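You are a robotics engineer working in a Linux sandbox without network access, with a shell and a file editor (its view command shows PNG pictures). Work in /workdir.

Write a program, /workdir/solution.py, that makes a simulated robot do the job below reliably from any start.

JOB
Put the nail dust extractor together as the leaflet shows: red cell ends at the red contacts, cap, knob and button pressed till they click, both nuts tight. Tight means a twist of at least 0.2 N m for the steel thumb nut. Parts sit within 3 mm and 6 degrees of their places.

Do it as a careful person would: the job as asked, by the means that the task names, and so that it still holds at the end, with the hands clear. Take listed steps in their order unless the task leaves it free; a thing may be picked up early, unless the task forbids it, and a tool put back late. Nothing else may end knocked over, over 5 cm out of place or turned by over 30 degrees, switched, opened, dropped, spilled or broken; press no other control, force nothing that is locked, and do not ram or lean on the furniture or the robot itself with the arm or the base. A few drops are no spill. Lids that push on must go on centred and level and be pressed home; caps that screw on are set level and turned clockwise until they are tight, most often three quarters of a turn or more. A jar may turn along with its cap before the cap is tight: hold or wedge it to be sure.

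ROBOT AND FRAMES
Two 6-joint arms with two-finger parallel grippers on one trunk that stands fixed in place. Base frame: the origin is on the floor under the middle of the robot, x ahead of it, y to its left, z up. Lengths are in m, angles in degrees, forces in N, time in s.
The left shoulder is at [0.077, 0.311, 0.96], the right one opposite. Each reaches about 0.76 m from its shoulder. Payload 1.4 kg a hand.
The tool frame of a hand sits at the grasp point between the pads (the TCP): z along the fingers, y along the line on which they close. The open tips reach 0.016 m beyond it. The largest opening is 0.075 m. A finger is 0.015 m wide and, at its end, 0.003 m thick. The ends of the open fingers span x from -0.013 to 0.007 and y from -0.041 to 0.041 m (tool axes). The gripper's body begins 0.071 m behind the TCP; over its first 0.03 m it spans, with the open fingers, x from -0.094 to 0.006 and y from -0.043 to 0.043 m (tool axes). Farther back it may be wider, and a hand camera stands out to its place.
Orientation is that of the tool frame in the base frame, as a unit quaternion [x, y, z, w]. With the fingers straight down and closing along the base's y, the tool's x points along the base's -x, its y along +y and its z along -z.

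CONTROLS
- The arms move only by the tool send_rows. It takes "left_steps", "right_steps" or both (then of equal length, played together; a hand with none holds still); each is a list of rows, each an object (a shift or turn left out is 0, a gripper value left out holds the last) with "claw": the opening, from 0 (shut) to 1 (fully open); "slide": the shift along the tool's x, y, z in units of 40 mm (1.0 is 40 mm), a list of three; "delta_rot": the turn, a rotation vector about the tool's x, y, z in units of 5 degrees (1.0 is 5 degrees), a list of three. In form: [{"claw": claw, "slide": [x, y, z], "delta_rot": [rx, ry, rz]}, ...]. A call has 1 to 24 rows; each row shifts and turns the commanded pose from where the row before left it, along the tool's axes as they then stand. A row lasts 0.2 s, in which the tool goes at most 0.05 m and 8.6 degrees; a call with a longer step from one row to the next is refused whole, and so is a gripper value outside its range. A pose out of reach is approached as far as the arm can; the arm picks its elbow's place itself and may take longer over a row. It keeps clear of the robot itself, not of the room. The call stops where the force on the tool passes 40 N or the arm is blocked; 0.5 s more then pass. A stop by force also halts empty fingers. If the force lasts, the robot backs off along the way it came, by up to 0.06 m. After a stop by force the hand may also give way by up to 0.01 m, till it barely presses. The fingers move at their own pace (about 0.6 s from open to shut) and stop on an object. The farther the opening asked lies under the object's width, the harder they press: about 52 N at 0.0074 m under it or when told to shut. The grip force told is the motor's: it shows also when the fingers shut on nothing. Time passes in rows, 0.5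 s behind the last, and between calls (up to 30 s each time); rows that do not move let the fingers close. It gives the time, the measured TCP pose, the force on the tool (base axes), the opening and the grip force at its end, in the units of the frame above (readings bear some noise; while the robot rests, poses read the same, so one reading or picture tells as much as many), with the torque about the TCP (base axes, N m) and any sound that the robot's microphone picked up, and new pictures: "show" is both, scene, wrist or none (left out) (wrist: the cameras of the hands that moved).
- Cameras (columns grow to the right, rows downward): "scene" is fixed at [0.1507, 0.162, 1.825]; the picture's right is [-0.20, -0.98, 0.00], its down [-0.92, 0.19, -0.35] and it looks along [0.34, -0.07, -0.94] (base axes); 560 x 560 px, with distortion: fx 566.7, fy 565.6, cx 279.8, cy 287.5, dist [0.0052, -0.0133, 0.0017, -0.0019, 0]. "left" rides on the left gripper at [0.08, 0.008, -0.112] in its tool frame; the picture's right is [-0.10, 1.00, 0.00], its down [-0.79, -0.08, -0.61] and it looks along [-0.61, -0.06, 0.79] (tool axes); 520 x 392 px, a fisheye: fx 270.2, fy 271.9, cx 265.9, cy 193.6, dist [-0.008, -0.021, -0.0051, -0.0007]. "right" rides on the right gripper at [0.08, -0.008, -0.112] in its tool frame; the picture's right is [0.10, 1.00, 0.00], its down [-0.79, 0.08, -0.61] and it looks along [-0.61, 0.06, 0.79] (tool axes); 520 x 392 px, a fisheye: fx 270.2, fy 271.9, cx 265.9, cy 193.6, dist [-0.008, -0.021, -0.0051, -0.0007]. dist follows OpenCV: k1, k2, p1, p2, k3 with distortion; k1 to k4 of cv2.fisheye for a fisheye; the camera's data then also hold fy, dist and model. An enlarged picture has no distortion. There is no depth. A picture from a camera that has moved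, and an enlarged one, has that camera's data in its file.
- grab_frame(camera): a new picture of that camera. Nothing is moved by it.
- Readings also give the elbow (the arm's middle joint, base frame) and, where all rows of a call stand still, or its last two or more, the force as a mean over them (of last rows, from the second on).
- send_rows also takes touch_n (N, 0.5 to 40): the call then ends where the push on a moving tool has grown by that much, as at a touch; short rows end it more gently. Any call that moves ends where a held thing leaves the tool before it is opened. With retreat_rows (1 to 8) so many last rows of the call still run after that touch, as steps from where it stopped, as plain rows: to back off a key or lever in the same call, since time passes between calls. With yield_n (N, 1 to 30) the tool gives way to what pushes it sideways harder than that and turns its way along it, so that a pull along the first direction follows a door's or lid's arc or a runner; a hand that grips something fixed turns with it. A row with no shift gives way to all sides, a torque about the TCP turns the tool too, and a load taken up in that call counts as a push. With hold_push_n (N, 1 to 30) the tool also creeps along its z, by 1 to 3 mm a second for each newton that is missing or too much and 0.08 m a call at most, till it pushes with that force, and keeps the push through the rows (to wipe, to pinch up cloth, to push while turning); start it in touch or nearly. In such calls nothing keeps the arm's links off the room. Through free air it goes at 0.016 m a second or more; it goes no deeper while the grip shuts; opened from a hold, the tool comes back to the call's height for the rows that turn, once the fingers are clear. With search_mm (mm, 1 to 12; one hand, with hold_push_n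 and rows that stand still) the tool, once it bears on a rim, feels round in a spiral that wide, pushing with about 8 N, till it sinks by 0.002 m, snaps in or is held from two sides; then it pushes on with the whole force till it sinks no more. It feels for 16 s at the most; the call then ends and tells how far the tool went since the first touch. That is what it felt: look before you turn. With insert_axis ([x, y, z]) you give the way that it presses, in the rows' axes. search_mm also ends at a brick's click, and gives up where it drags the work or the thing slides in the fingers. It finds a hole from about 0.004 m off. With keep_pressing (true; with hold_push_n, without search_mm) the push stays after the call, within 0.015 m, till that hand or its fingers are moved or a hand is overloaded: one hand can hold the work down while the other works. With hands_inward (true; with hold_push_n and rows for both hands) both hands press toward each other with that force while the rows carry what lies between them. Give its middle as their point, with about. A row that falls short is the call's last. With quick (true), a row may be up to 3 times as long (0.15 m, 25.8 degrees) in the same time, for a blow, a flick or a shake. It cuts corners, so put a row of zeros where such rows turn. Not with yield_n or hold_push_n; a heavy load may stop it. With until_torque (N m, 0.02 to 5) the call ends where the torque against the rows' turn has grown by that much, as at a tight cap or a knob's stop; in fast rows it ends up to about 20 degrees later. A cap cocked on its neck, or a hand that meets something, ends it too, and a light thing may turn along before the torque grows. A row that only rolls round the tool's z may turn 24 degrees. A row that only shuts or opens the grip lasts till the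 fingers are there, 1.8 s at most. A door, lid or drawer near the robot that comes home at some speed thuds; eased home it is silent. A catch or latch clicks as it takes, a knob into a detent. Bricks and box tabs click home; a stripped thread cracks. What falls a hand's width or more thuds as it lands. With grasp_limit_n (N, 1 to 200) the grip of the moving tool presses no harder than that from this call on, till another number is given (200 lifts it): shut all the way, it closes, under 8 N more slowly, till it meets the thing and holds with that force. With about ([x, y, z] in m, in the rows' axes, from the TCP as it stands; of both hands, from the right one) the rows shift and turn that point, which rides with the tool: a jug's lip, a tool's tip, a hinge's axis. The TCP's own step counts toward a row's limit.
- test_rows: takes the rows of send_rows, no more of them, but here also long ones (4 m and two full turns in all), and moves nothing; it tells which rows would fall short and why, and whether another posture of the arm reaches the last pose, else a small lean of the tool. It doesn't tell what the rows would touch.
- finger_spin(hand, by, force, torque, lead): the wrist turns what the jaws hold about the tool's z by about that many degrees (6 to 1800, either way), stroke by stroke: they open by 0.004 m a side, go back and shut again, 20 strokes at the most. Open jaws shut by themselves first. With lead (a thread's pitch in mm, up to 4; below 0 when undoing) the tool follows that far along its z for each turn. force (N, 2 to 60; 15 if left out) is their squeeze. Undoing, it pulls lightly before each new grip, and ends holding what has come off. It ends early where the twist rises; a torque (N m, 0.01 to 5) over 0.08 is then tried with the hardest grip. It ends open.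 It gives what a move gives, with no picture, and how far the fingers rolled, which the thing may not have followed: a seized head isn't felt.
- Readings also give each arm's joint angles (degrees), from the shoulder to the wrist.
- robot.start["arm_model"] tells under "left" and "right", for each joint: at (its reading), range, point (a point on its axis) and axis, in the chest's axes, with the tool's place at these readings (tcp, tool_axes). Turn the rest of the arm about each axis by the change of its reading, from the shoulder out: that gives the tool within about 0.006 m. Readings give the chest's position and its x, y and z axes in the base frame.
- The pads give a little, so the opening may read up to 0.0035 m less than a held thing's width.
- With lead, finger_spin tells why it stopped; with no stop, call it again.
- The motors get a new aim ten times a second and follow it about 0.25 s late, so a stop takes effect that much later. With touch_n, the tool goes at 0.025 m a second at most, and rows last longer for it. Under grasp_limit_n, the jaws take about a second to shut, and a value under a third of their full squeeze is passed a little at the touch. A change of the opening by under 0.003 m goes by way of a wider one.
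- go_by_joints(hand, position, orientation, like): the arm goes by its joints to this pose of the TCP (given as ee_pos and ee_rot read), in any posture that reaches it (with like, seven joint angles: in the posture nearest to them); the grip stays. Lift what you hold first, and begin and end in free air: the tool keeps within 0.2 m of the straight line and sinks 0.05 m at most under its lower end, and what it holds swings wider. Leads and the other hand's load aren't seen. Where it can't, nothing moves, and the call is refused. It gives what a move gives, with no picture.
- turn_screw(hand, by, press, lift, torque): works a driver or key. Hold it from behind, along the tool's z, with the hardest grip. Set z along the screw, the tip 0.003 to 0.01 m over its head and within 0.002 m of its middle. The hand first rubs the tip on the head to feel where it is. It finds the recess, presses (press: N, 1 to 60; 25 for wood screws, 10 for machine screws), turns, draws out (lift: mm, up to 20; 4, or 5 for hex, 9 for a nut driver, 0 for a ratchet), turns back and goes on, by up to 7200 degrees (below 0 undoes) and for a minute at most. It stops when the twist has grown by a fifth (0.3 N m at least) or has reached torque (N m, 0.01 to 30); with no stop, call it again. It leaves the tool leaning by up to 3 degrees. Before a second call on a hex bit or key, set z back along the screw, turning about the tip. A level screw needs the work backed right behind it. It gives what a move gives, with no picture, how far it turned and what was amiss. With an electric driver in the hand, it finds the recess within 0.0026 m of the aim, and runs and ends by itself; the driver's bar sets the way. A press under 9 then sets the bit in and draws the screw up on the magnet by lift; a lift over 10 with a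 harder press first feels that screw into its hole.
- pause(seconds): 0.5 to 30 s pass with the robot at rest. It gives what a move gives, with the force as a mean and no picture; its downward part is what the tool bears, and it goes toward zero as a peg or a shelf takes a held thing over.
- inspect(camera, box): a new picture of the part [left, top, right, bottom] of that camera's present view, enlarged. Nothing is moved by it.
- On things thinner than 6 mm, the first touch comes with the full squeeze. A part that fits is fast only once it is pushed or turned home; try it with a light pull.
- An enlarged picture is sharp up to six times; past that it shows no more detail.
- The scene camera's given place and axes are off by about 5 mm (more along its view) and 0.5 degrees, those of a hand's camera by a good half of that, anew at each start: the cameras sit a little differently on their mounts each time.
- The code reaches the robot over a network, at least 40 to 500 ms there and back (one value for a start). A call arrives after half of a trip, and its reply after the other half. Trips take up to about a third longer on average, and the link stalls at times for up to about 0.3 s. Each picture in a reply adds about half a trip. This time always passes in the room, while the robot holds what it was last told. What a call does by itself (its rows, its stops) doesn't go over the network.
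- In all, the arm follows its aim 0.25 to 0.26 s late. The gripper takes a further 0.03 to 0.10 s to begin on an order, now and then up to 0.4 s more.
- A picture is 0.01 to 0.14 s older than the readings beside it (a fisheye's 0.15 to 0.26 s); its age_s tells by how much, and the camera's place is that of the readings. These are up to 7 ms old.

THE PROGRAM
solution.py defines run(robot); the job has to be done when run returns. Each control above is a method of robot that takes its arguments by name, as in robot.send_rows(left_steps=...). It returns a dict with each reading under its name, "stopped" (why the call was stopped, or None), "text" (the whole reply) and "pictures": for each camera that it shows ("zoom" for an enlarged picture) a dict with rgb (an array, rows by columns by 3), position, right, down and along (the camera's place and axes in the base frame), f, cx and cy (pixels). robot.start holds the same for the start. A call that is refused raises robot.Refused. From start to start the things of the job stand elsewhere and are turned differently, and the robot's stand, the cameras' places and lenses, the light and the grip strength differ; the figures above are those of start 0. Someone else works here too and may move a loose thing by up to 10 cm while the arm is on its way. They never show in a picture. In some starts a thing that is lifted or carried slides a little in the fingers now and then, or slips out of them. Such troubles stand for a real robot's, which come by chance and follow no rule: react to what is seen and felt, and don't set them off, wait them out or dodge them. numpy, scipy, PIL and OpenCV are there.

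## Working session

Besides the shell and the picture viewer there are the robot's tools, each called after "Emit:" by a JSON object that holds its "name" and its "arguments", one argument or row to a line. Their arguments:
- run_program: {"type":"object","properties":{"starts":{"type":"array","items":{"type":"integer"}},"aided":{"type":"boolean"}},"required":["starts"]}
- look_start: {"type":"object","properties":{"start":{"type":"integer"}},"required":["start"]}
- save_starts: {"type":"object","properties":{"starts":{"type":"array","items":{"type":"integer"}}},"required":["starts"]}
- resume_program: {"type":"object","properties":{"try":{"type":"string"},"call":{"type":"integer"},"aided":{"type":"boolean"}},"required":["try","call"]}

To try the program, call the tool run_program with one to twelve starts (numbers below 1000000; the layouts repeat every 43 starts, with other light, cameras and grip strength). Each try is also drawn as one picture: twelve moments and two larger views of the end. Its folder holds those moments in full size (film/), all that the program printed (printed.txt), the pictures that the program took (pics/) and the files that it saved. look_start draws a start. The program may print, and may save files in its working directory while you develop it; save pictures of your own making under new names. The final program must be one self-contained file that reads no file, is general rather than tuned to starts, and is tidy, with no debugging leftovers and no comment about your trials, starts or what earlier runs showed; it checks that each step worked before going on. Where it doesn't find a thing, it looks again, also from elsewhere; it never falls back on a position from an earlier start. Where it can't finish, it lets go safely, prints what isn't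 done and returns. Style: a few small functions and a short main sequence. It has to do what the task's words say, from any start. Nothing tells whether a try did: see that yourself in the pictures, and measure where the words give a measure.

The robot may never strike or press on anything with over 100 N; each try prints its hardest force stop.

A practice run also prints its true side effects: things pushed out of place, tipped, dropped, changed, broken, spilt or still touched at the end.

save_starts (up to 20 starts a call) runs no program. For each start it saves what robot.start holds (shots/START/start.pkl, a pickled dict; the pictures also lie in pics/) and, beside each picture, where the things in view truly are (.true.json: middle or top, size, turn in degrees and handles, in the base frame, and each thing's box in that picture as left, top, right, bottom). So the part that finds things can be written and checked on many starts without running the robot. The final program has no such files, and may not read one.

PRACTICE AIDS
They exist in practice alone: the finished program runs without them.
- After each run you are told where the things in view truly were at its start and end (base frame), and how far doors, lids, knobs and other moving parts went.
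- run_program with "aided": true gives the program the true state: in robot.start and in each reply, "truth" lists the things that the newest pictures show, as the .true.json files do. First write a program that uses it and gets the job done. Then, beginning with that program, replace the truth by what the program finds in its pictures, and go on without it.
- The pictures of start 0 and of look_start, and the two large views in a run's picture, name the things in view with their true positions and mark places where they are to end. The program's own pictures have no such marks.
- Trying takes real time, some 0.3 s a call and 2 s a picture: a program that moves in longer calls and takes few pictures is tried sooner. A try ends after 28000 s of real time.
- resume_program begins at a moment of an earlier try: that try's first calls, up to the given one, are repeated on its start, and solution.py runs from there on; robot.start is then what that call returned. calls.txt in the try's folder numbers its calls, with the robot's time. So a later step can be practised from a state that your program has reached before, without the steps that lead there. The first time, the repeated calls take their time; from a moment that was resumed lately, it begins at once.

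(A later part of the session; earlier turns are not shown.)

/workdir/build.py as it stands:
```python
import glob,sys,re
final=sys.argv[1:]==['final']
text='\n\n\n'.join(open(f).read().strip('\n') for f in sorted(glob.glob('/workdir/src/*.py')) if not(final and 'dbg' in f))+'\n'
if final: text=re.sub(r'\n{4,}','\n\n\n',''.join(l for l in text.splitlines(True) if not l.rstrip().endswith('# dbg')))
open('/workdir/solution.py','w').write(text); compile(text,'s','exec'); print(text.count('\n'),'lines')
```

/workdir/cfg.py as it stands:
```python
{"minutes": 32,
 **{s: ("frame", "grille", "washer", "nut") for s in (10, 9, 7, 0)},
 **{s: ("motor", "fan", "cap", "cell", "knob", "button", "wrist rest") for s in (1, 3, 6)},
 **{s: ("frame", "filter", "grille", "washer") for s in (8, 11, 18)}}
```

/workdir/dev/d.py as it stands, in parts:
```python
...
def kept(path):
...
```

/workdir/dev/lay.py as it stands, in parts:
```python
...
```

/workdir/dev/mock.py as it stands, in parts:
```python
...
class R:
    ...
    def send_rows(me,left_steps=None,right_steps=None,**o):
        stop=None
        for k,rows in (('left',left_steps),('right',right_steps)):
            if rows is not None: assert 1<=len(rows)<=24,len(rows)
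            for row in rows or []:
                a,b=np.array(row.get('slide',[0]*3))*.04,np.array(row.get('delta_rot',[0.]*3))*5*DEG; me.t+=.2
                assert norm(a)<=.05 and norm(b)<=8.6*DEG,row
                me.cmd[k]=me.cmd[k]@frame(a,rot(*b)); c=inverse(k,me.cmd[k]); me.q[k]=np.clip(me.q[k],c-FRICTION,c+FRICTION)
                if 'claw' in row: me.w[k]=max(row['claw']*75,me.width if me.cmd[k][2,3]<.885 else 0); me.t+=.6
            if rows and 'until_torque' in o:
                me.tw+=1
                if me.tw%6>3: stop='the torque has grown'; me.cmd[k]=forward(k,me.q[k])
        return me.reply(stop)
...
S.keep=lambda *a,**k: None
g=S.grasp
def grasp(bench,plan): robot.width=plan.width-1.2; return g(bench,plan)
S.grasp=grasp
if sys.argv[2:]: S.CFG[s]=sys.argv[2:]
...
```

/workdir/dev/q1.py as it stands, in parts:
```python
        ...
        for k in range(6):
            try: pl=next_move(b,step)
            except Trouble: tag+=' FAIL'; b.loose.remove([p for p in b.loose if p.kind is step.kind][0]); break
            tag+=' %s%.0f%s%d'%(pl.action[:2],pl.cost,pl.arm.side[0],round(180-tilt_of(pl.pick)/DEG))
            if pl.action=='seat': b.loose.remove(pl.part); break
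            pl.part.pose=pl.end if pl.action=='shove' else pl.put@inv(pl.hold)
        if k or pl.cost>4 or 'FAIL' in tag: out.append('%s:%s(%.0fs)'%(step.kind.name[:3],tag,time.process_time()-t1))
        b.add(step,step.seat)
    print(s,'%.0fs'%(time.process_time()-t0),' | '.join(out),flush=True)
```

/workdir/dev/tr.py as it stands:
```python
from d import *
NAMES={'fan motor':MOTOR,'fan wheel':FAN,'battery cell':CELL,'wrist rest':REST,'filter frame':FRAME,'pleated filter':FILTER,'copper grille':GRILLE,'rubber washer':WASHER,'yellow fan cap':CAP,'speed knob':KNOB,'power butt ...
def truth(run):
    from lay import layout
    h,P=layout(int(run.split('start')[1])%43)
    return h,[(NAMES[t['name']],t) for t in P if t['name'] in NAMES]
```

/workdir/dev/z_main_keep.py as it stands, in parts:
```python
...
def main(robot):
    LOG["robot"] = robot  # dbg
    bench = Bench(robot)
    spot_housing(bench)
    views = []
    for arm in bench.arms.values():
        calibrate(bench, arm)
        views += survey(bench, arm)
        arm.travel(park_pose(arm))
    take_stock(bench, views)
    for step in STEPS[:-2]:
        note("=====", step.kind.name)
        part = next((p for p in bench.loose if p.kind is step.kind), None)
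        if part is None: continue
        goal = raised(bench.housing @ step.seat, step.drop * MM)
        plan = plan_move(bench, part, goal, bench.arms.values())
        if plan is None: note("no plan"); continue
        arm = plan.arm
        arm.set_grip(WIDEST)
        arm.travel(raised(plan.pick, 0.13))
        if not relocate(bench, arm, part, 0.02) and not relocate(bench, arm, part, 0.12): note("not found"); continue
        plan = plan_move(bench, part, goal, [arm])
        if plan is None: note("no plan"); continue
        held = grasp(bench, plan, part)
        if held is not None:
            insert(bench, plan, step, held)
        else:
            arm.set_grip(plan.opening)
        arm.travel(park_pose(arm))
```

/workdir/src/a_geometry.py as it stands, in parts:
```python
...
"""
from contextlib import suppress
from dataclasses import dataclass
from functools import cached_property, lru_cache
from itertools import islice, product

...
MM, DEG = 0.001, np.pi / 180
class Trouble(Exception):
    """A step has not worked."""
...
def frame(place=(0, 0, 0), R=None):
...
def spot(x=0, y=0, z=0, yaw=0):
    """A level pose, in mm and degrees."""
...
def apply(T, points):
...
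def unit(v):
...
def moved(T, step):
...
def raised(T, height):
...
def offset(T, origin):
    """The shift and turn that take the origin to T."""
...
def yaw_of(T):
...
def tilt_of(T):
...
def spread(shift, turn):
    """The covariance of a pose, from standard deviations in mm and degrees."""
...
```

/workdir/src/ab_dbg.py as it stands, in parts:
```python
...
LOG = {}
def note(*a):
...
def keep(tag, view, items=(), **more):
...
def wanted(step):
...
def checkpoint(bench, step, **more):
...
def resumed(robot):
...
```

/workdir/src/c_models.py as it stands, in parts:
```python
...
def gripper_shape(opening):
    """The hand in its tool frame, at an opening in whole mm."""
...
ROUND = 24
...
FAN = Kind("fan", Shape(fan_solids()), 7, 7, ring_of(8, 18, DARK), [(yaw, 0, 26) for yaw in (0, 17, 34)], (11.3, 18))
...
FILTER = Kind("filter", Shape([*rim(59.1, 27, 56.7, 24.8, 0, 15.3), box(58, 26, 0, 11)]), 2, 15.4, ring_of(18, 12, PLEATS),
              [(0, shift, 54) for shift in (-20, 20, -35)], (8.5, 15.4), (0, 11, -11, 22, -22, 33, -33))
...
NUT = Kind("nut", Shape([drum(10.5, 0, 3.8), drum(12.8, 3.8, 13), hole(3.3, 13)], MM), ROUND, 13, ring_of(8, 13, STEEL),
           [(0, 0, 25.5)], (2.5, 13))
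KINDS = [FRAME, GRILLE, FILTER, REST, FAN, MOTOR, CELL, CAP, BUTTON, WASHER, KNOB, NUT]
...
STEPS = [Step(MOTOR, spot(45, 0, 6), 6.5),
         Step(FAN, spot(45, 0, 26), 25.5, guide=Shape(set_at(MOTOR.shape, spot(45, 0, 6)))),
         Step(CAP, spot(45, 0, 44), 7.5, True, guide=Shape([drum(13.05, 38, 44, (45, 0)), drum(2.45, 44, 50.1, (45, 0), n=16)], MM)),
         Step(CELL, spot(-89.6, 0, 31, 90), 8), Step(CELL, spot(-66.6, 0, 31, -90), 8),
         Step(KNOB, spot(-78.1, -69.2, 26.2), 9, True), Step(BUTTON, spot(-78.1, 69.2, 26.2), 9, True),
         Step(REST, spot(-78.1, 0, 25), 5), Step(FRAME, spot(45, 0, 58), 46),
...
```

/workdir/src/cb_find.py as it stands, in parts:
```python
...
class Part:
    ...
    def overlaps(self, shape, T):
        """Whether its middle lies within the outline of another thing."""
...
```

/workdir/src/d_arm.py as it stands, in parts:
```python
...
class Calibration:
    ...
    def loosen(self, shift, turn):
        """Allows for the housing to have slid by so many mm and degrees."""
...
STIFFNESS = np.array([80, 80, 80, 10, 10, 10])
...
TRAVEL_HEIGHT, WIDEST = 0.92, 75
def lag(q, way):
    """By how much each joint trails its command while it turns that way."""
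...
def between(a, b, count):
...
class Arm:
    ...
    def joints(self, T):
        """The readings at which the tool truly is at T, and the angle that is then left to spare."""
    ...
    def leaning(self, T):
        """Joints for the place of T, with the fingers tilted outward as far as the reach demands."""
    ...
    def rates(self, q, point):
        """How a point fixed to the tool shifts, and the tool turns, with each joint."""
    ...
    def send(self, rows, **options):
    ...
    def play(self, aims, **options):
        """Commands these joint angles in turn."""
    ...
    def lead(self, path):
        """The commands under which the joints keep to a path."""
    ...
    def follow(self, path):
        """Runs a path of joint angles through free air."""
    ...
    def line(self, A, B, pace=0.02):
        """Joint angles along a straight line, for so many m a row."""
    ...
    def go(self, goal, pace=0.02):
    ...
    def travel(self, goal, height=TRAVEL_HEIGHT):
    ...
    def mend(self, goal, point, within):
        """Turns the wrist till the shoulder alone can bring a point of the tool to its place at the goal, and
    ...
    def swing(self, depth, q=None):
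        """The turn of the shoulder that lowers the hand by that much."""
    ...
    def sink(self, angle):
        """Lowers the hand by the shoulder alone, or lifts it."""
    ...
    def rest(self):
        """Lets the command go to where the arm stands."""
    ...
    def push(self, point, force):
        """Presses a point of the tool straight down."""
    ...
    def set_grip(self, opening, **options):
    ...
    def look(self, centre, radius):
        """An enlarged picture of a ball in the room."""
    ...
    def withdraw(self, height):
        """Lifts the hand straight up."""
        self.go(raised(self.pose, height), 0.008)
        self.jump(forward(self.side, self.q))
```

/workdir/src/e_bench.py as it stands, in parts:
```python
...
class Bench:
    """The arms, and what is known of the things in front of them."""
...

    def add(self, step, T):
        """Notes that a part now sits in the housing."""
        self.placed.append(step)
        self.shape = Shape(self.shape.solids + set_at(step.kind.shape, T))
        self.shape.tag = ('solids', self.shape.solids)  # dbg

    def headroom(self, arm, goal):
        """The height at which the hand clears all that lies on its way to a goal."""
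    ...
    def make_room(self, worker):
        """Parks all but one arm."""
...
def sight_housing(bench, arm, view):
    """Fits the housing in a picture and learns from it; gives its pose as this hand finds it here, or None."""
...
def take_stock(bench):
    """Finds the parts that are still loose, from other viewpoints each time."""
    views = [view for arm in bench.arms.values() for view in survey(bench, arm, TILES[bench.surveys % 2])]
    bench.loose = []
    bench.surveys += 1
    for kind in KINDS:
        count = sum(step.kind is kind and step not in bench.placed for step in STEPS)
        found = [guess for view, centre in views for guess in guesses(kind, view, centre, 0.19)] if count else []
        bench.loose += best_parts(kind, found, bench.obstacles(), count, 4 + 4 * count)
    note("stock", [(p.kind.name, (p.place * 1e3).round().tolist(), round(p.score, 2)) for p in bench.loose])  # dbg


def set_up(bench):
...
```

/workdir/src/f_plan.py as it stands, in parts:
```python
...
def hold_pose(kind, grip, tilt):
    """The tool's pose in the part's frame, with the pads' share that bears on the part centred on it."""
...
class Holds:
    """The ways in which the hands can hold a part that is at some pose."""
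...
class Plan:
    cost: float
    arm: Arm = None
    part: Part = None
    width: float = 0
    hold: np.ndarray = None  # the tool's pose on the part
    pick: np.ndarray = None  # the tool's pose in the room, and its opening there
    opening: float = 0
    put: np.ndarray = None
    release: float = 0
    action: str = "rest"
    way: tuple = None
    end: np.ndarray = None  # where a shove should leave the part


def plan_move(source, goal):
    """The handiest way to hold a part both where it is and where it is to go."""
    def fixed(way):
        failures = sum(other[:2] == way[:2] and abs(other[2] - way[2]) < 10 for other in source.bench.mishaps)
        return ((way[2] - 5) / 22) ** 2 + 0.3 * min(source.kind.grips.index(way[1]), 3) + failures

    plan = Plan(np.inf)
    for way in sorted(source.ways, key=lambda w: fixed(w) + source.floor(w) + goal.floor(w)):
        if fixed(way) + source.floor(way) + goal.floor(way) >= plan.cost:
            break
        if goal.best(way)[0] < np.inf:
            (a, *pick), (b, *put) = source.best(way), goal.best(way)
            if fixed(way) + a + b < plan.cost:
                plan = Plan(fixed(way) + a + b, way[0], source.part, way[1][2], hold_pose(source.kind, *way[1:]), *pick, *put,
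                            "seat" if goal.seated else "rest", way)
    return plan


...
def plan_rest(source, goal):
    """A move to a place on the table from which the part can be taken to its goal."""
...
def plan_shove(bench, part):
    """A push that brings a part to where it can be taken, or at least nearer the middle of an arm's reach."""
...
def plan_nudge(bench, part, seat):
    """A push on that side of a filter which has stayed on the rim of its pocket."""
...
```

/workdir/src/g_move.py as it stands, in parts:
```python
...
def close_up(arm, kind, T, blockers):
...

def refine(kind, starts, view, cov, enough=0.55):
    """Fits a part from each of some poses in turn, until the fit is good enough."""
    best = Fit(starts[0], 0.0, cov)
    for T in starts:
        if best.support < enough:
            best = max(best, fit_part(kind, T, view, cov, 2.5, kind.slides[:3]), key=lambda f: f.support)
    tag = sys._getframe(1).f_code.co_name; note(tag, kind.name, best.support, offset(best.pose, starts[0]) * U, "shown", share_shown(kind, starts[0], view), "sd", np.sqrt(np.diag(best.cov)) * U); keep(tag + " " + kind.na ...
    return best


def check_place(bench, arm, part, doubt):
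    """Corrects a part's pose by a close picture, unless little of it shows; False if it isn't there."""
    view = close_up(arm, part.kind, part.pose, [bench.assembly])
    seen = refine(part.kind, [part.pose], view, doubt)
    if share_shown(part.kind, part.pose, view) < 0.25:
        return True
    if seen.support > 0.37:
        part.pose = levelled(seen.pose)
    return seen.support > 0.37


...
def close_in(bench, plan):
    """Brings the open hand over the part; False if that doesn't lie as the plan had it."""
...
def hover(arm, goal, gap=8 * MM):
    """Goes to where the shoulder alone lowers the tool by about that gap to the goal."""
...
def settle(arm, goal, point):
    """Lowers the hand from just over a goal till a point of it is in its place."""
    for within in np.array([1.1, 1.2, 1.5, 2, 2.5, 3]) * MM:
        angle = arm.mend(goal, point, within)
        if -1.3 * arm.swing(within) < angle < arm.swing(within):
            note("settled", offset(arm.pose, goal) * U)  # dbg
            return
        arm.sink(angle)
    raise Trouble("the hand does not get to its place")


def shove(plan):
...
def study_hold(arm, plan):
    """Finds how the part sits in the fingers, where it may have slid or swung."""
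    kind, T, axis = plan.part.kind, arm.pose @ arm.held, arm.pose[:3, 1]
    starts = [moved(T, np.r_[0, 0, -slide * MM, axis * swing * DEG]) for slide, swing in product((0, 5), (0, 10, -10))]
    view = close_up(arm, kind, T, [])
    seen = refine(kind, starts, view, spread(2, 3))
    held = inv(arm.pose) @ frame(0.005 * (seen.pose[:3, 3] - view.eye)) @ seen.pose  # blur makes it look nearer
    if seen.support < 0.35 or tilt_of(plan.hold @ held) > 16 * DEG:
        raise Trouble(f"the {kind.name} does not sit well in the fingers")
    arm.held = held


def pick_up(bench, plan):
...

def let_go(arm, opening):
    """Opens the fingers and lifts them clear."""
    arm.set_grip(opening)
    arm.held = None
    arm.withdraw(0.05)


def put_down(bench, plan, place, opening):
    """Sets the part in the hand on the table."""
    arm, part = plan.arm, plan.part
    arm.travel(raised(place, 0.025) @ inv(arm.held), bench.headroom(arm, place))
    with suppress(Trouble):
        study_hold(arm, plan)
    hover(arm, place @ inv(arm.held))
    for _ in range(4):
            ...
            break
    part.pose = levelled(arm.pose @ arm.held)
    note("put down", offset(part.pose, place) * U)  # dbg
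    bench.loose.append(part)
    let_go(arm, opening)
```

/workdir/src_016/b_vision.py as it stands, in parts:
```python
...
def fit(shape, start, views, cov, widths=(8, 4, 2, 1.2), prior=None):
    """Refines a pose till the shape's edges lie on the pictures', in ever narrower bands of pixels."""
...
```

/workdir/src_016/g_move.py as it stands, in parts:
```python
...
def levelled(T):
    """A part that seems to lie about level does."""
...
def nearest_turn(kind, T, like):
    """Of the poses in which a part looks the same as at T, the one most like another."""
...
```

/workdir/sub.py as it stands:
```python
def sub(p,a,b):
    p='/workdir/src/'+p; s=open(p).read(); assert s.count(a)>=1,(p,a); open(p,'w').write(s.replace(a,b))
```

```bash
cd /workdir; cat > /tmp/e3.py <<'EOF'
from sub import sub
sub('g_move.py','''def refine(kind, starts, view, cov, enough=0.55):''','''def refine(kind, starts, view, cov, slides=(0,), enough=0.55):''')
sub('g_move.py','cov, 2.5, kind.slides[:3])','cov, 2.5, slides)')
sub('g_move.py','[part.pose], view, doubt)','[part.pose], view, doubt, part.kind.slides[:3])')
sub('g_move.py','''    seen = refine(kind, starts, view, spread(2, 3))''','''    seen = refine(kind, starts, view, spread(2, 3), kind.slides[:3])''')
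sub('g_move.py','''def let_go(arm, opening):
    """Opens the fingers and lifts them clear."""
    arm.set_grip(opening)
    arm.held = None
    arm.withdraw(0.05)
''','''def let_go(bench, plan, opening):
    """Leaves the part where it is and lifts the fingers clear."""
    arm = plan.arm
    plan.part.pose, arm.held = levelled(arm.pose @ arm.held), None
    bench.loose.append(plan.part)
    arm.set_grip(opening)
    arm.withdraw(0.05)
''')
sub('g_move.py','''    part.pose = levelled(arm.pose @ arm.held)
    note("put down", offset(part.pose, place) * U)  # dbg
    bench.loose.append(part)
    let_go(arm, opening)''','''    note("put down", offset(arm.pose @ arm.held, place) * U)  # dbg
    let_go(bench, plan, opening)''')
sub('g_move.py','''    arm, part = plan.arm, plan.part
    arm.travel(raised(place, 0.025)''','''    arm = plan.arm
    arm.travel(raised(place, 0.025)''')
sub('f_plan.py','''    way: tuple = None
''','''    way: tuple = (None, None, 0)  # the arm, the grip and the tilt
    goal: Holds = None
''')
sub('f_plan.py','''"rest", way)''','''"rest", way, goal)''')
sub('e_bench.py','''    def add(self, step, T):
        """Notes that a part now sits in the housing."""
        self.placed.append(step)
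''','''    def add(self, step, part, T):
        """Notes that a part now sits in the housing, at T."""
        self.loose.remove(part)
        self.placed.append(step)
''')
sub('e_bench.py','''    bench.loose = []
    bench.surveys += 1
    for kind in KINDS:
        count = sum(step.kind is kind and step not in bench.placed for step in STEPS)
''','''    bench.loose = [part for part in bench.loose if part.overlaps(*bench.assembly)]
    bench.surveys += 1
    for kind in KINDS:
        count = sum(step.kind is kind for step in STEPS) - sum(thing.kind is kind for thing in bench.placed + bench.loose)
''')
sub('d_arm.py','''        """Lifts the hand straight up."""''','''        """Lifts the hand straight up into free air."""''')
EOF
python /tmp/e3.py
cat > src/h_fit.py <<'EOF'
# ---------------------------------------------------------------- fitting parts

PECKS = [(0, 0), (0, 0), (1.3, 0), (-1.3, 0), (0, 1.3), (0, -1.3), (2.6, 0), (-2.6, 0)]  # mm along and across the sight
LEDGE = 78.7 * MM  # just over the frame's middle bar


def wide_view(bench, arm, blockers=()):
    view = arm.look(apply(bench.housing, np.array([0, 0, 0.04])), 0.13)
    view.blockers += blockers
    return view


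def study_housing(bench, arm, blockers=()):
    """The housing's pose as this hand finds it here, even if it has been moved."""
    view = wide_view(bench, arm, blockers)
    housing = sight_housing(bench, arm, view)
    if housing is None:
        bench.calibration.loosen(40, 8)
        housing = sight_housing(bench, arm, view)
    if housing is None:
        raise Trouble("the housing is not seen")
    return housing


def study_seat(bench, arm, step, housing):
    """Finds the seat in a picture of the whole housing and a close one."""
    wide = wide_view(bench, arm, [(step.kind.shape, arm.pose @ arm.held)])
    close = arm.look(raised(housing @ step.seat, step.entry * MM / 2)[:3, 3], step.kind.shape.radius + 0.025)
    close.blockers = wide.blockers
    seen = fit(bench.shape, housing, [wide, close], spread(2, 0.3), (7, 3.5, 2, 1.3))
    note("seat", seen.support, offset(seen.pose @ step.seat, housing @ step.seat) * U); keep("seat wide", wide, [(bench.shape, seen.pose)]); first = seen.pose  # dbg
    if step.guide:
        seen = fit(step.guide, seen.pose, [close], spread([0.7, 0.7, 0.05], [0.02, 0.02, 0.3]), (5, 2.5, 1.5))
        note("guide", seen.support, offset(seen.pose @ step.seat, first @ step.seat) * U)  # dbg
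    keep("seat", close, [(step.guide or bench.shape, seen.pose), (step.kind.shape, arm.pose @ arm.held)])  # dbg
    return nearest_turn(step.kind, seen.pose @ step.seat, arm.pose @ arm.held)


def line_up(bench, arm, step, housing, peck):
    """Brings the part to just over its seat; gives that and the shoulder's turn down to the entry."""
    seat = nearest_turn(step.kind, housing @ step.seat, arm.pose @ arm.held)
    sight = unit((seat - arm.pose @ arm.mount)[:3, 3] * [1, 1, 0])
    shift = frame((peck[0] * sight + peck[1] * np.cross([0, 0, 1], sight) + [0, 0, step.entry]) * MM)
    hover(arm, shift @ seat @ inv(arm.held))
    for _ in range(3):
        seat, before = study_seat(bench, arm, step, housing), arm.q
        angle = arm.mend(shift @ seat @ inv(arm.held), arm.held[:3, 3], 0.5 * MM)
        if arm.q is before:
            break
    return seat, angle


def height_over(arm, seat):
    """How many mm the part in the hand stands over its seat."""
    note("   at", offset(arm.pose @ arm.held, seat) * U)  # dbg
    return (arm.pose @ arm.held - seat)[2, 3] / MM


def press_in(plan, step, seat, angle):
    """Lowers the part by that turn of the shoulder and on into its seat; False if it doesn't go in."""
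    arm, point = plan.arm, plan.arm.held[:3, 3]
    arm.sink(angle + arm.swing(3.5 * MM))
    if height_over(arm, seat) > step.entry - 2.5:
        arm.push(point, 6)
    if height_over(arm, seat) > step.entry - 2.5:
        return False
    arm.play(arm.lead(arm.line(arm.pose, seat @ inv(arm.held), 0.004)))
    arm.rest()
    for force in (10, 18, 28) if step.clicks else (6, 11):
        arm.push(point, force)
        if arm.clicks > 0 if step.clicks else height_over(arm, seat) < 2.5:
            step.clicks and height_over(arm, seat)  # dbg
            return True
    return False


def hold_over(plan, step, seat, angle):
    """Lowers a filter as far as the fingers fit, to be dropped into its pocket from there."""
    arm = plan.arm
    tips = apply(step.seat @ inv(arm.held), gripper_shape(round(plan.width)).points)[:, 2].min()
    arm.sink(angle - arm.swing(LEDGE - tips - step.entry * MM))
    settle(arm, raised(seat, LEDGE - tips) @ inv(arm.held), arm.held[:3, 3])
    height_over(arm, seat)  # dbg
    return True


def start_thread(plan, step, seat, angle):
    """Turns a nut on its stud under a light push; False if it doesn't sink onto the thread."""
    arm = plan.arm
    arm.sink(angle + arm.swing(3.5 * MM))
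    height_over(arm, seat)  # dbg
    arm.push(arm.held[:3, 3], 5)
    height_over(arm, seat)  # dbg
    twist(arm, arm.held[:3, 3], plan.goal.runs(plan.way)[0].span, 0.25)
    study_hold(arm, plan)
    return height_over(arm, seat) < step.entry - 4


def insert(bench, plan, step):
    """Takes the part in the hand to its seat, trying round about it till it goes in."""
    arm, kind, seat = plan.arm, step.kind, raised(plan.put @ inv(plan.hold), -step.drop * MM)
    finish, arm.clicks = {FILTER: hold_over, NUT: start_thread}.get(kind, press_in), 0
    for peck in PECKS:
        arm.travel(raised(seat, (step.entry + 25) * MM) @ inv(arm.held), bench.headroom(arm, seat @ inv(arm.held)))
        study_hold(arm, plan)
        housing = study_housing(bench, arm, [(kind.shape, arm.pose @ arm.held)])
        seat, angle = line_up(bench, arm, step, housing, peck)
        if finish(plan, step, seat, angle):
            return
        keep("missed", arm.look(apply(arm.pose, arm.held[:3, 3]), kind.shape.radius + 0.02), [(kind.shape, arm.pose @ arm.held), (bench.shape, housing)])  # dbg
        arm.withdraw((step.entry + 15 - height_over(arm, seat)) * MM)
    raise Trouble(f"the {kind.name} does not go in")


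def check_seat(bench, plan, step):
    """Looks at a part that has been left at its seat, and notes it as fitted unless it lies high or askew."""
    arm, part, kind = plan.arm, plan.part, step.kind
    arm.set_grip(WIDEST)
    housing = study_housing(bench, arm, [(kind.shape, part.pose)])
    seat = nearest_turn(kind, housing @ step.seat, part.pose)
    view = close_up(arm, kind, seat, [(bench.shape, housing)])
    turns = [seat @ spot(yaw=yaw) for yaw in ((0, 13, 26, 39) if kind is FAN else (0,))]
    seated = refine(kind, turns, view, spread([1, 1, 0.7], [0.5, 0.5, 5 if kind is FAN else 1])).pose
    low, high = (refine(kind, [raised(seated, height * MM) for height in heights], view, cov, enough=1) for heights, cov in (
        ((0,), spread([1, 1, 0.7], 1)), ((0, 4, 8), spread([1.5, 1.5, 3], 4))))
    rise = (apply(high.pose, kind.shape.points) - apply(seat, kind.shape.points))[:, 2].max()
    note("rise", rise / MM, low.support, high.support)  # dbg
    if kind is not NUT and rise > 4 * MM and high.support > max(low.support + 0.04, 0.45):
        part.pose = high.pose
    else:
        bench.add(step, part, step.seat @ spot(yaw=yaw_of(inv(housing @ step.seat) @ seated) / DEG * (kind is FAN)))
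EOF
cat > src/i_nut.py <<'EOF'
# ---------------------------------------------------------------- the nuts

Run = namedtuple("Run", "cost start opening span")


class Strokes(Holds):
    """The holds on a nut from which the hand can turn it clockwise."""

    def runs(self, way):
        """The options for a way to hold it, with the degrees through which the hand can turn from there; the best first."""
        options, hold, runs = list(self.options(way)), hold_pose(self.kind, *way[1:]), []
        limit = min([cost for cost, _, _ in options], default=0) + 2.5
        turns = {round(yaw_of(inv(self.pose) @ option[1] @ inv(hold)) / DEG / 15) % ROUND: option
                 for option in options if option[0] < limit}
        for turn, (cost, T, opening) in turns.items():
            span = 15 * next(k for k in range(ROUND) if k == 12 or (turn - k - 1) % ROUND not in turns)
            runs += [Run(cost + 120 / span, T, opening, span)] if span else []
        return sorted(runs, key=lambda run: run.cost)

    def best(self, way):
        if way not in self.known:
            self.known[way] = (self.runs(way) + [(np.inf, None, None)])[0][:3]
        return self.known[way]

    def longest(self):
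        """The arm and the run that serve best for many strokes."""
        runs = [(run.span - 20 * run.cost - abs(way[2]) / 3, way[0], run)
                for way in sorted(self.ways, key=self.floor)[:20] for run in self.runs(way)]
        if not runs:
            raise Trouble("a nut is out of reach")
        return max(runs, key=lambda run: run[0])[1:]


def arc(arm, start, centre, angle, pace=7):
    """Joint angles that turn the tool clockwise about an upright axis, by pace degrees a row, while it can follow."""
    poses = [frame(centre) @ spot(yaw=-yaw) @ frame(-centre) @ start for yaw in between(0, angle, int(abs(angle) / pace) + 1)]
    return [q for q, _ in takewhile(lambda joints: joints[1] > 2 * DEG, map(arm.joints, poses))]


def twist(arm, point, angle, torque, pace=7):
    """Turns the nut at a point of the tool, pushing it lightly down; True if it resists with that torque."""
    path = arc(arm, arm.pose, apply(arm.pose, point), angle, pace)
    aims = [aim - 3.5 * arm.rates(q, point)[2] / STIFFNESS for aim, q in zip(arm.lead(path), path)]
    before, moment = arm.pose @ frame(point), arm.reading[arm.side + "_moment"]  # dbg
    with suppress(Trouble):
        arm.play(aims + aims[-1:], until_torque=torque)
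    resists = "torque" in (arm.halted or "")
    note("  twist", angle, len(path), resists, offset(arm.pose @ frame(point), before) * U, "M", moment, arm.reading[arm.side + "_moment"], "F", arm.reading[arm.side + "_contact_force"], arm.opening)  # dbg
    arm.rest()
    return resists


def stroke(bench, arm, step, hold, span, firm):
    """Swings the open hand back, takes the nut afresh and turns it; True if it resists."""
    seat = bench.housing @ step.seat
    back = (yaw_of(seat @ hold @ inv(arm.pose)) / DEG + 60) % 360 - 60
    arm.follow(arc(arm, seat @ hold, seat[:3, 3], back)[::-1] + [arm.leaning(seat @ hold)] * 2)
    sight_housing(bench, arm, wide_view(bench, arm))
    note("stroke", firm, "hand", offset(arm.pose, bench.housing @ step.seat @ hold) * U)  # dbg
    arm.set_grip(0, grasp_limit_n=40 if firm else 20)
    if abs(arm.opening - 24.5) > 3:
        raise Trouble("the fingers have missed the nut")
    point = (inv(arm.pose) @ bench.housing @ step.seat)[:3, 3] * [1, 0, 1]
    return twist(arm, point, 20, 0.28, 1.2) if firm else twist(arm, point, span, 0.15)


def tighten(bench, step):
    """Turns a nut in light strokes till it resists; it is tight once it also withstands a slow, firm one."""
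    note("===== tighten"); checkpoint(bench, step)  # dbg
    strokes = Strokes(bench, Part(NUT, step.seat), bench.housing @ step.seat, seated=True)
    arm, run = strokes.longest()
    note("plan strokes", arm.side, run.cost, run.span, "tilt", 180 - tilt_of(run.start) / DEG)  # dbg
    hold, firm, afresh = inv(strokes.pose) @ run.start, False, True
    bench.make_room(arm)
    arm.set_grip(48)
    for _ in range(3200 // run.span + 10):
        try:
            if afresh:
                arm.travel(raised(bench.housing @ step.seat, 0.04) @ hold)
                arm.go(raised(study_housing(bench, arm) @ step.seat, 0.01) @ hold, 0.008)
            resists, afresh = stroke(bench, arm, step, hold, run.span, firm), False
        except Trouble as trouble:
            note("TROUBLE", trouble)  # dbg
            resists, afresh = False, True
        arm.set_grip(48, grasp_limit_n=200)
        if resists or afresh:
            arm.withdraw(0.05 if firm or afresh else 0.015)
        if resists and firm:
            return
        firm = resists
    raise Trouble("a nut does not get tight")
EOF
cat > src/z_main.py <<'EOF'
# ---------------------------------------------------------------- the job

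def next_move(bench, step):
    """The handiest move that takes a part to the step's seat, or to where it can be taken there from."""
    parts, seat = [part for part in bench.loose if part.kind is step.kind], bench.housing @ step.seat
    parts = [part for part in parts if part.overlaps(*bench.assembly)] or parts
    if not parts:
        return Plan(np.inf)
    if step.drop and norm(parts[0].place - seat[:3, 3]) < 0.015 and len(bench.mishaps) % 4 < 3:
        plan = plan_nudge(bench, parts[0], nearest_turn(step.kind, seat, parts[0].pose))
        if plan.cost < np.inf:
            return plan
    goal = (Strokes if step.kind is NUT else Holds)(bench, parts[0], raised(seat, step.drop * MM), seated=True)
    sources = [Holds(bench, part, part.pose) for part in parts]
    plan = min((plan_move(source, goal) for source in sources), key=lambda p: p.cost)
    if plan.cost > 6:
        plan = min([plan] + [plan_rest(source, goal) for source in sources], key=lambda p: p.cost)
    if plan.cost > 16 and goal.least < np.inf:
        plan = min([plan] + [plan_shove(bench, part) for part in parts], key=lambda p: p.cost)
    return plan


def carry_out(bench, plan, step):
    note("plan", step.kind.name, plan.arm.side, plan.action, "cost", plan.cost, "tilt", 180 - tilt_of(plan.hold) / DEG, plan.width, plan.opening, plan.release, (plan.arm.joints(plan.pick)[0] / DEG).round(), (plan.arm.joints(plan.put)[0] / DEG).round())  # dbg
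    bench.make_room(plan.arm)
    if not close_in(bench, plan):
        return
    if plan.action in ("shove", "nudge"):
        shove(plan)
    elif plan.action == "rest":
        pick_up(bench, plan)
        put_down(bench, plan, plan.put @ inv(plan.hold), plan.release)
    else:
        pick_up(bench, plan)
        insert(bench, plan, step)
        let_go(bench, plan, plan.release)
    if plan.action in ("seat", "nudge"):
        bench.mishaps.append(plan.way)
        check_seat(bench, plan, step)


def recover(bench, plan):
    """After a mishap the part goes back to where it lay, if it is still in the hand."""
    arm = plan.arm
    bench.mishaps.append(plan.way)
    for _ in range(3):
        with suppress(Trouble):
            arm.send([{}] * 2)
            if arm.held is None or arm.opening < plan.width / 2:
                arm.held = None
                arm.set_grip(max(plan.opening, arm.opening))
                return arm.withdraw(0.05)
            arm.withdraw(0.03)
            return put_down(bench, plan, plan.part.pose, plan.opening)
    raise Trouble(f"the {arm.side} arm is stuck")


def fit_step(bench, step):
    """Finds, moves and checks a part till it sits in the step's seat."""
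    note("=====", step.kind.name); checkpoint(bench, step)  # dbg
    bench.mishaps, surveys = [], bench.surveys
    for _ in range(16):
        plan = next_move(bench, step)
        if plan.cost == np.inf and bench.surveys > surveys + 2:
            raise Trouble(f"no {step.kind.name} is found within reach")
        try:
            take_stock(bench) if plan.cost == np.inf else carry_out(bench, plan, step)
        except Trouble as trouble:
            note("TROUBLE", trouble)  # dbg
            if plan.arm is None:
                raise
            recover(bench, plan)
        if step in bench.placed:
            return
    raise Trouble(f"the {step.kind.name} could not be fitted")


def run(robot):
    LOG["robot"] = robot  # dbg
    try:  # dbg
        bench = resumed(robot)  # dbg
        if bench is None:  # dbg
            bench = Bench(robot)
            set_up(bench)
        for step in STEPS:
            if wanted(step):
                try:
                    if step not in bench.placed: fit_step(bench, step)  # dbg
                    if step.kind is NUT and step not in bench.__dict__.setdefault("tight", []): tighten(bench, step); bench.tight.append(step)  # dbg
                except Trouble as t: note("GIVEN UP", t); break  # dbg
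        note("DONE")  # dbg
    except SystemExit: pass  # dbg
    except Exception: import traceback; note(traceback.format_exc()[-1500:]); print("EXC")  # dbg
EOF
python - <<'EOF'
from sub import sub
sub('a_geometry.py','from contextlib import suppress\n','from collections import namedtuple\nfrom contextlib import suppress\n')
sub('a_geometry.py','import islice, product','import islice, product, takewhile')
EOF
python build.py; cd dev; sed -i 's/g=S.grasp/g=S.pick_up/; s/S.grasp=grasp/S.pick_up=grasp/; s/if me.tw%6>3: stop/if me.tw%9>6: stop/' mock.py; time python mock.py 7
```

```text
1883 lines
366|9 TROUBLE the hand does not get to its place
391|10 TROUBLE the hand does not get to its place
416|10 TROUBLE the hand does not get to its place
441|11 TROUBLE the hand does not get to its place
466|12 TROUBLE the hand does not get to its place
491|13 TROUBLE the hand does not get to its place
516|13 TROUBLE the hand does not get to its place
541|14 TROUBLE the hand does not get to its place
566|15 TROUBLE the hand does not get to its place
591|16 TROUBLE the hand does not get to its place
7 sim 2495 s 1476 calls, cpu 76
real	0m43.523s
user	1m8.056s
sys	0m7.855s
```

```bash
cd /workdir; python - <<'EOF'
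from sub import sub
sub('g_move.py','''    for within in np.array([1.1, 1.2, 1.5, 2, 2.5, 3]) * MM:
        angle = arm.mend(goal, point, within)
        if -1.3 * arm.swing(within) < angle < arm.swing(within):
            note("settled", offset(arm.pose, goal) * U)  # dbg
            return
        arm.sink(angle)
''','''    extra = 0
    for within in np.array([1.1, 1.2, 1.3, 1.5, 1.8, 2.2, 2.6, 3]) * MM:
        angle, shoulder = arm.mend(goal, point, within), arm.q[1]
        if angle < -1.3 * arm.swing(within):
            arm.sink(angle - arm.swing(5 * MM))
        elif angle > arm.swing(within):
            arm.sink(max(angle + extra, 0.05 * DEG))
            extra += 0.7 * (shoulder + angle - arm.q[1])
        else:
            note("settled", offset(arm.pose, goal) * U)  # dbg
            return
''')
EOF
python build.py; cd dev; sed -i 's/me.q\[k\]=np.clip(me.q\[k\],c-FRICTION,c+FRICTION)/me.q[k]=np.clip(me.q[k],c-lag(c,np.ones(6))*.88,c-lag(c,-np.ones(6))*.88)/' mock.py; time python mock.py 7; sed -n '/== tighten/,$p' /tmp/mock_start7/log.txt | grep -v follow | head -30 | cut -c1-150
```

```text
1888 lines
679|44 DONE
7 sim 1194 s 680 calls, cpu 44
543|29 ===== tighten
543|29 checkpoint 543
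543|35 plan strokes left 2.83 180 tilt 10.00
544|35 TEXT heard: snap
546|35 TEXT heard: snap
547|35 housing left 0.70 [0. 0. 0. 0. 0. 0.] sd [0.82 0.65 0.5  0.16 0.17 0.13]
548|35 TEXT heard: snap
550|35 housing left 0.70 [0. 0. 0. 0. 0. 0.] sd [0.62 0.56 0.47 0.15 0.16 0.13]
550|35 stroke False hand [-0.26 -0.06 -2.16  0.2   0.09 -0.18]
552|35 TEXT heard: snap
553|35   twist 180 26 False [ -5.95   1.64 -13.45   2.93  -1.19 179.78] M [0, 0, 0] [0, 0, 0] F [0, 0, 0] 24.30
554|35 TEXT heard: snap
556|35 TEXT heard: snap
558|35 housing left 0.70 [0. 0. 0. 0. 0. 0.] sd [0.58 0.54 0.47 0.15 0.15 0.13]
558|35 stroke False hand [ 0.15  1.07 -1.03  0.2   0.12  0.19]
560|35 TEXT heard: snap
561|35   twist 180 26 False [ -6.44   0.67 -13.51   3.15  -0.72 179.79] M [0, 0, 0] [0, 0, 0] F [0, 0, 0] 24.30
562|35 TEXT heard: snap
564|35 TEXT heard: snap
566|35 housing left 0.70 [0. 0. 0. 0. 0. 0.] sd [0.55 0.52 0.47 0.14 0.14 0.13]
566|35 stroke False hand [ 0.15  1.07 -1.03  0.2   0.12  0.19]
568|35 TEXT heard: snap
569|35 left STOP the torque has grown
569|35   twist 180 26 True [ -6.44   0.67 -13.51   3.15  -0.72 179.79] M [0, 0, 0] [0, 0, 0] F [0, 0, 0] 24.30
570|35 TEXT heard: snap
572|35 TEXT heard: snap
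574|35 TEXT heard: snap
576|35 housing left 0.70 [0. 0. 0. 0. 0. 0.] sd [0.54 0.52 0.46 0.14 0.14 0.13]
576|35 stroke True hand [ 0.15  1.07 -1.03  0.2   0.12  0.19]
578|35 left STOP the torque has grown
real	0m25.371s
user	0m41.505s
sys	0m2.920s
```

```bash
cd /workdir/dev; python - <<'EOF'
import re
s=open('q1.py').read()
s=s.replace('''            try: pl=next_move(b,step)
            except Trouble: tag+=' FAIL'; b.loose.remove([p for p in b.loose if p.kind is step.kind][0]); break''','''            pl=next_move(b,step)
            if pl.cost==np.inf: tag+=' FAIL'; break''').replace("b.loose.remove(pl.part); break","break").replace("b.add(step,step.seat)","b.add(step,pl.part or [p for p in b.loose if p.kind is step.kind][0],step.seat)")
open('q1.py','w').write(s)
EOF
(OMP_NUM_THREADS=1 timeout 550 python q1.py 0 1 2 3 4 5 6 7 8 9 > /tmp/qa.txt 2>&1 &  OMP_NUM_THREADS=1 timeout 550 python q1.py 10 11 12 13 14 15 16 17 18 19 > /tmp/qb.txt 2>&1; wait); cat /tmp/qa.txt /tmp/qb.txt | cut -c1-330
```

```text
0 14s mot: se4l40(0s) | fil: se6r45(0s) | fil: sh7l40 se5l40(3s) | gri: re10r30 se6r45(6s) | nut: se5l35(1s) | nut: se5r40(0s)
1 12s nut: se4r35(4s)
2 32s cel: FAIL(14s)
3 28s mot: re5l25 se2r30(0s) | cel: re8r20 se2r10(14s) | fra: se4l45(0s) | fil: sh7r40 se1r25(4s) | nut: se5r40(2s)
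4 44s cel: re5r5 se1r10(10s) | cel: re8r10 se2l5(13s) | was: re5l0 se1r15(7s)
5 18s gri: re6r20 se4l45(3s) | was: FAIL(6s)
6 13s 
7 12s 
8 16s fil: sh5l30 se2l20(2s)
9 16s 
10 24s but: se4l25(3s)
11 23s cel: se4l5(1s)
12 19s cel: re6r5 se2l25(6s) | cel: se5l35(1s) | fil: re5r25 se2l30(1s) | fil: sh17l40 sh11l40 se6l45(5s) | gri: re7r35 se3l40(2s) | nut: se5l40(1s)
13 22s 
14 11s 
15 10s nut: se4l35(3s)
16 160s cel: re7r5 se1l5(11s) | was: re9l20 se1r15(117s)
17 17s cel: FAIL(1s) | cel: FAIL(1s) | wri: FAIL(0s) | fil: se8r45(6s)
18 34s cel: re7l20 se1l5(13s) | fil: se5l35(0s)
19 24s 
```

```bash
cd /workdir/dev; cat > cs.py <<'EOF'
from d import *
import solution as S
for f in sorted(glob.glob('/workdir/runs/01[456]_start*/views/*placed*.pkl')):
    try: v=kept(f)
    except Exception as e: continue
    kind=[k for k in KINDS if k.shape is v['items'][0][0]][0]; seat=v['prior']; view=v['view']
    turns=[seat@spot(yaw=y) for y in ((0,13,26,39) if kind is FAN else (0,))]
    seated=refine(kind,turns,view,spread([1,1,.7],[.5,.5,5 if kind is FAN else 1])).pose
    low,high=(refine(kind,[raised(seated,h*MM) for h in hs],view,cov,enough=1) for hs,cov in (((0,),spread([1,1,.7],1)),((0,4,8),spread([1.5,1.5,3],4))))
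    rise=(apply(high.pose,kind.shape.points)-apply(seat,kind.shape.points))[:,2].max()
    print('%s %s %.1f %.2f %.2f%s'%(f.split('/')[3].replace('_start','.'),kind.name[:4],rise/MM,low.support,high.support,' LOOSE' if rise>4*MM and high.support>max(low.support+.04,.45) else ''),end=' | ')
EOF
python cs.py
```

```text
014.13 moto 1.7 0.70 0.70 | 014.13 cell 4.9 0.71 0.74 | 014.13 butt 1.1 0.71 0.71 | 014.13 fram 1.7 0.60 0.60 | 014.13 filt 10.1 0.62 0.75 LOOSE | 014.13 wash 7.3 0.11 0.15 | 014.19 fan 4.6 0.14 0.13 | 014.19 cell 2.8 0.75 0.75 | 014.19 butt 0.6 0.70 0.71 | 014.19 fram 8.4 0.55 0.57 | 014.19 filt 12.4 0.52 0.71 LOOSE | 014.19 wash 7.1 0.23 0.19 | 014.19 wash 0.8 0.22 0.23 | 014.9 fan 7.8 0.13 0.17 | 014.9 butt 1.0 0.72 0.72 | 014.9 filt 5.3 0.40 0.42 | 014.9 wash -0.4 0.20 0.21 | 016.0 fram 3.2 0.62 0.62 | 016.1 moto 2.2 0.72 0.71 | 016.1 fan 0.2 0.66 0.66 | 016.1 cap 1.6 0.75 0.75 | 016.1 cell 4.3 0.73 0.73 | 016.1 cell 2.5 0.72 0.69 | 016.1 cell 4.0 0.70 0.70 | 016.1 knob 2.6 0.64 0.64 | 016.1 butt 1.6 0.73 0.73 | 016.1 wris 2.0 0.56 0.56 | 016.10 fram 7.0 0.59 0.59 | 016.10 gril 0.4 0.69 0.69 | 016.10 wash 0.3 0.72 0.74 | 016.10 wash 0.7 0.74 0.74 | 016.11 fram 4.8 0.60 0.61 | 016.11 filt 1.8 0.75 0.75 | 016.11 filt 10.1 0.61 0.67 LOOSE | 016.3 moto 1.6 0.67 0.67 | 016.3 fan 0.5 0.65 0.65 | 016.3 cap 1.4 0.73 0.74 | 016.3 cell 5.1 0.75 0.74 | 016.3 cell 3.2 0.72 0.72 | 016.7 fram 2.1 0.58 0.58 | 016.7 gril 1.0 0.66 0.66 | 016.7 wash 0.2 0.74 0.75 | 016.7 wash -0.1 0.60 0.62 | 016.8 fram 9.8 0.59 0.60 | 016.8 filt 8.2 0.23 0.22 | 016.9 fram 2.7 0.58 0.58 | 016.9 gril 0.5 0.71 0.71 | 016.9 wash -0.4 0.73 0.74 | 016.9 wash 0.2 0.52 0.59 | 
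```

```bash
cd /workdir; sed -i 's/max(low.support + 0.04, 0.45)/max(low.support + 0.05, 0.45)/' src/h_fit.py; echo '{"minutes": 70}' > cfg.py; python build.py; cd dev; python mock.py 12
```

```text
1888 lines
846|41 DONE
12 sim 1481 s 847 calls, cpu 41
```

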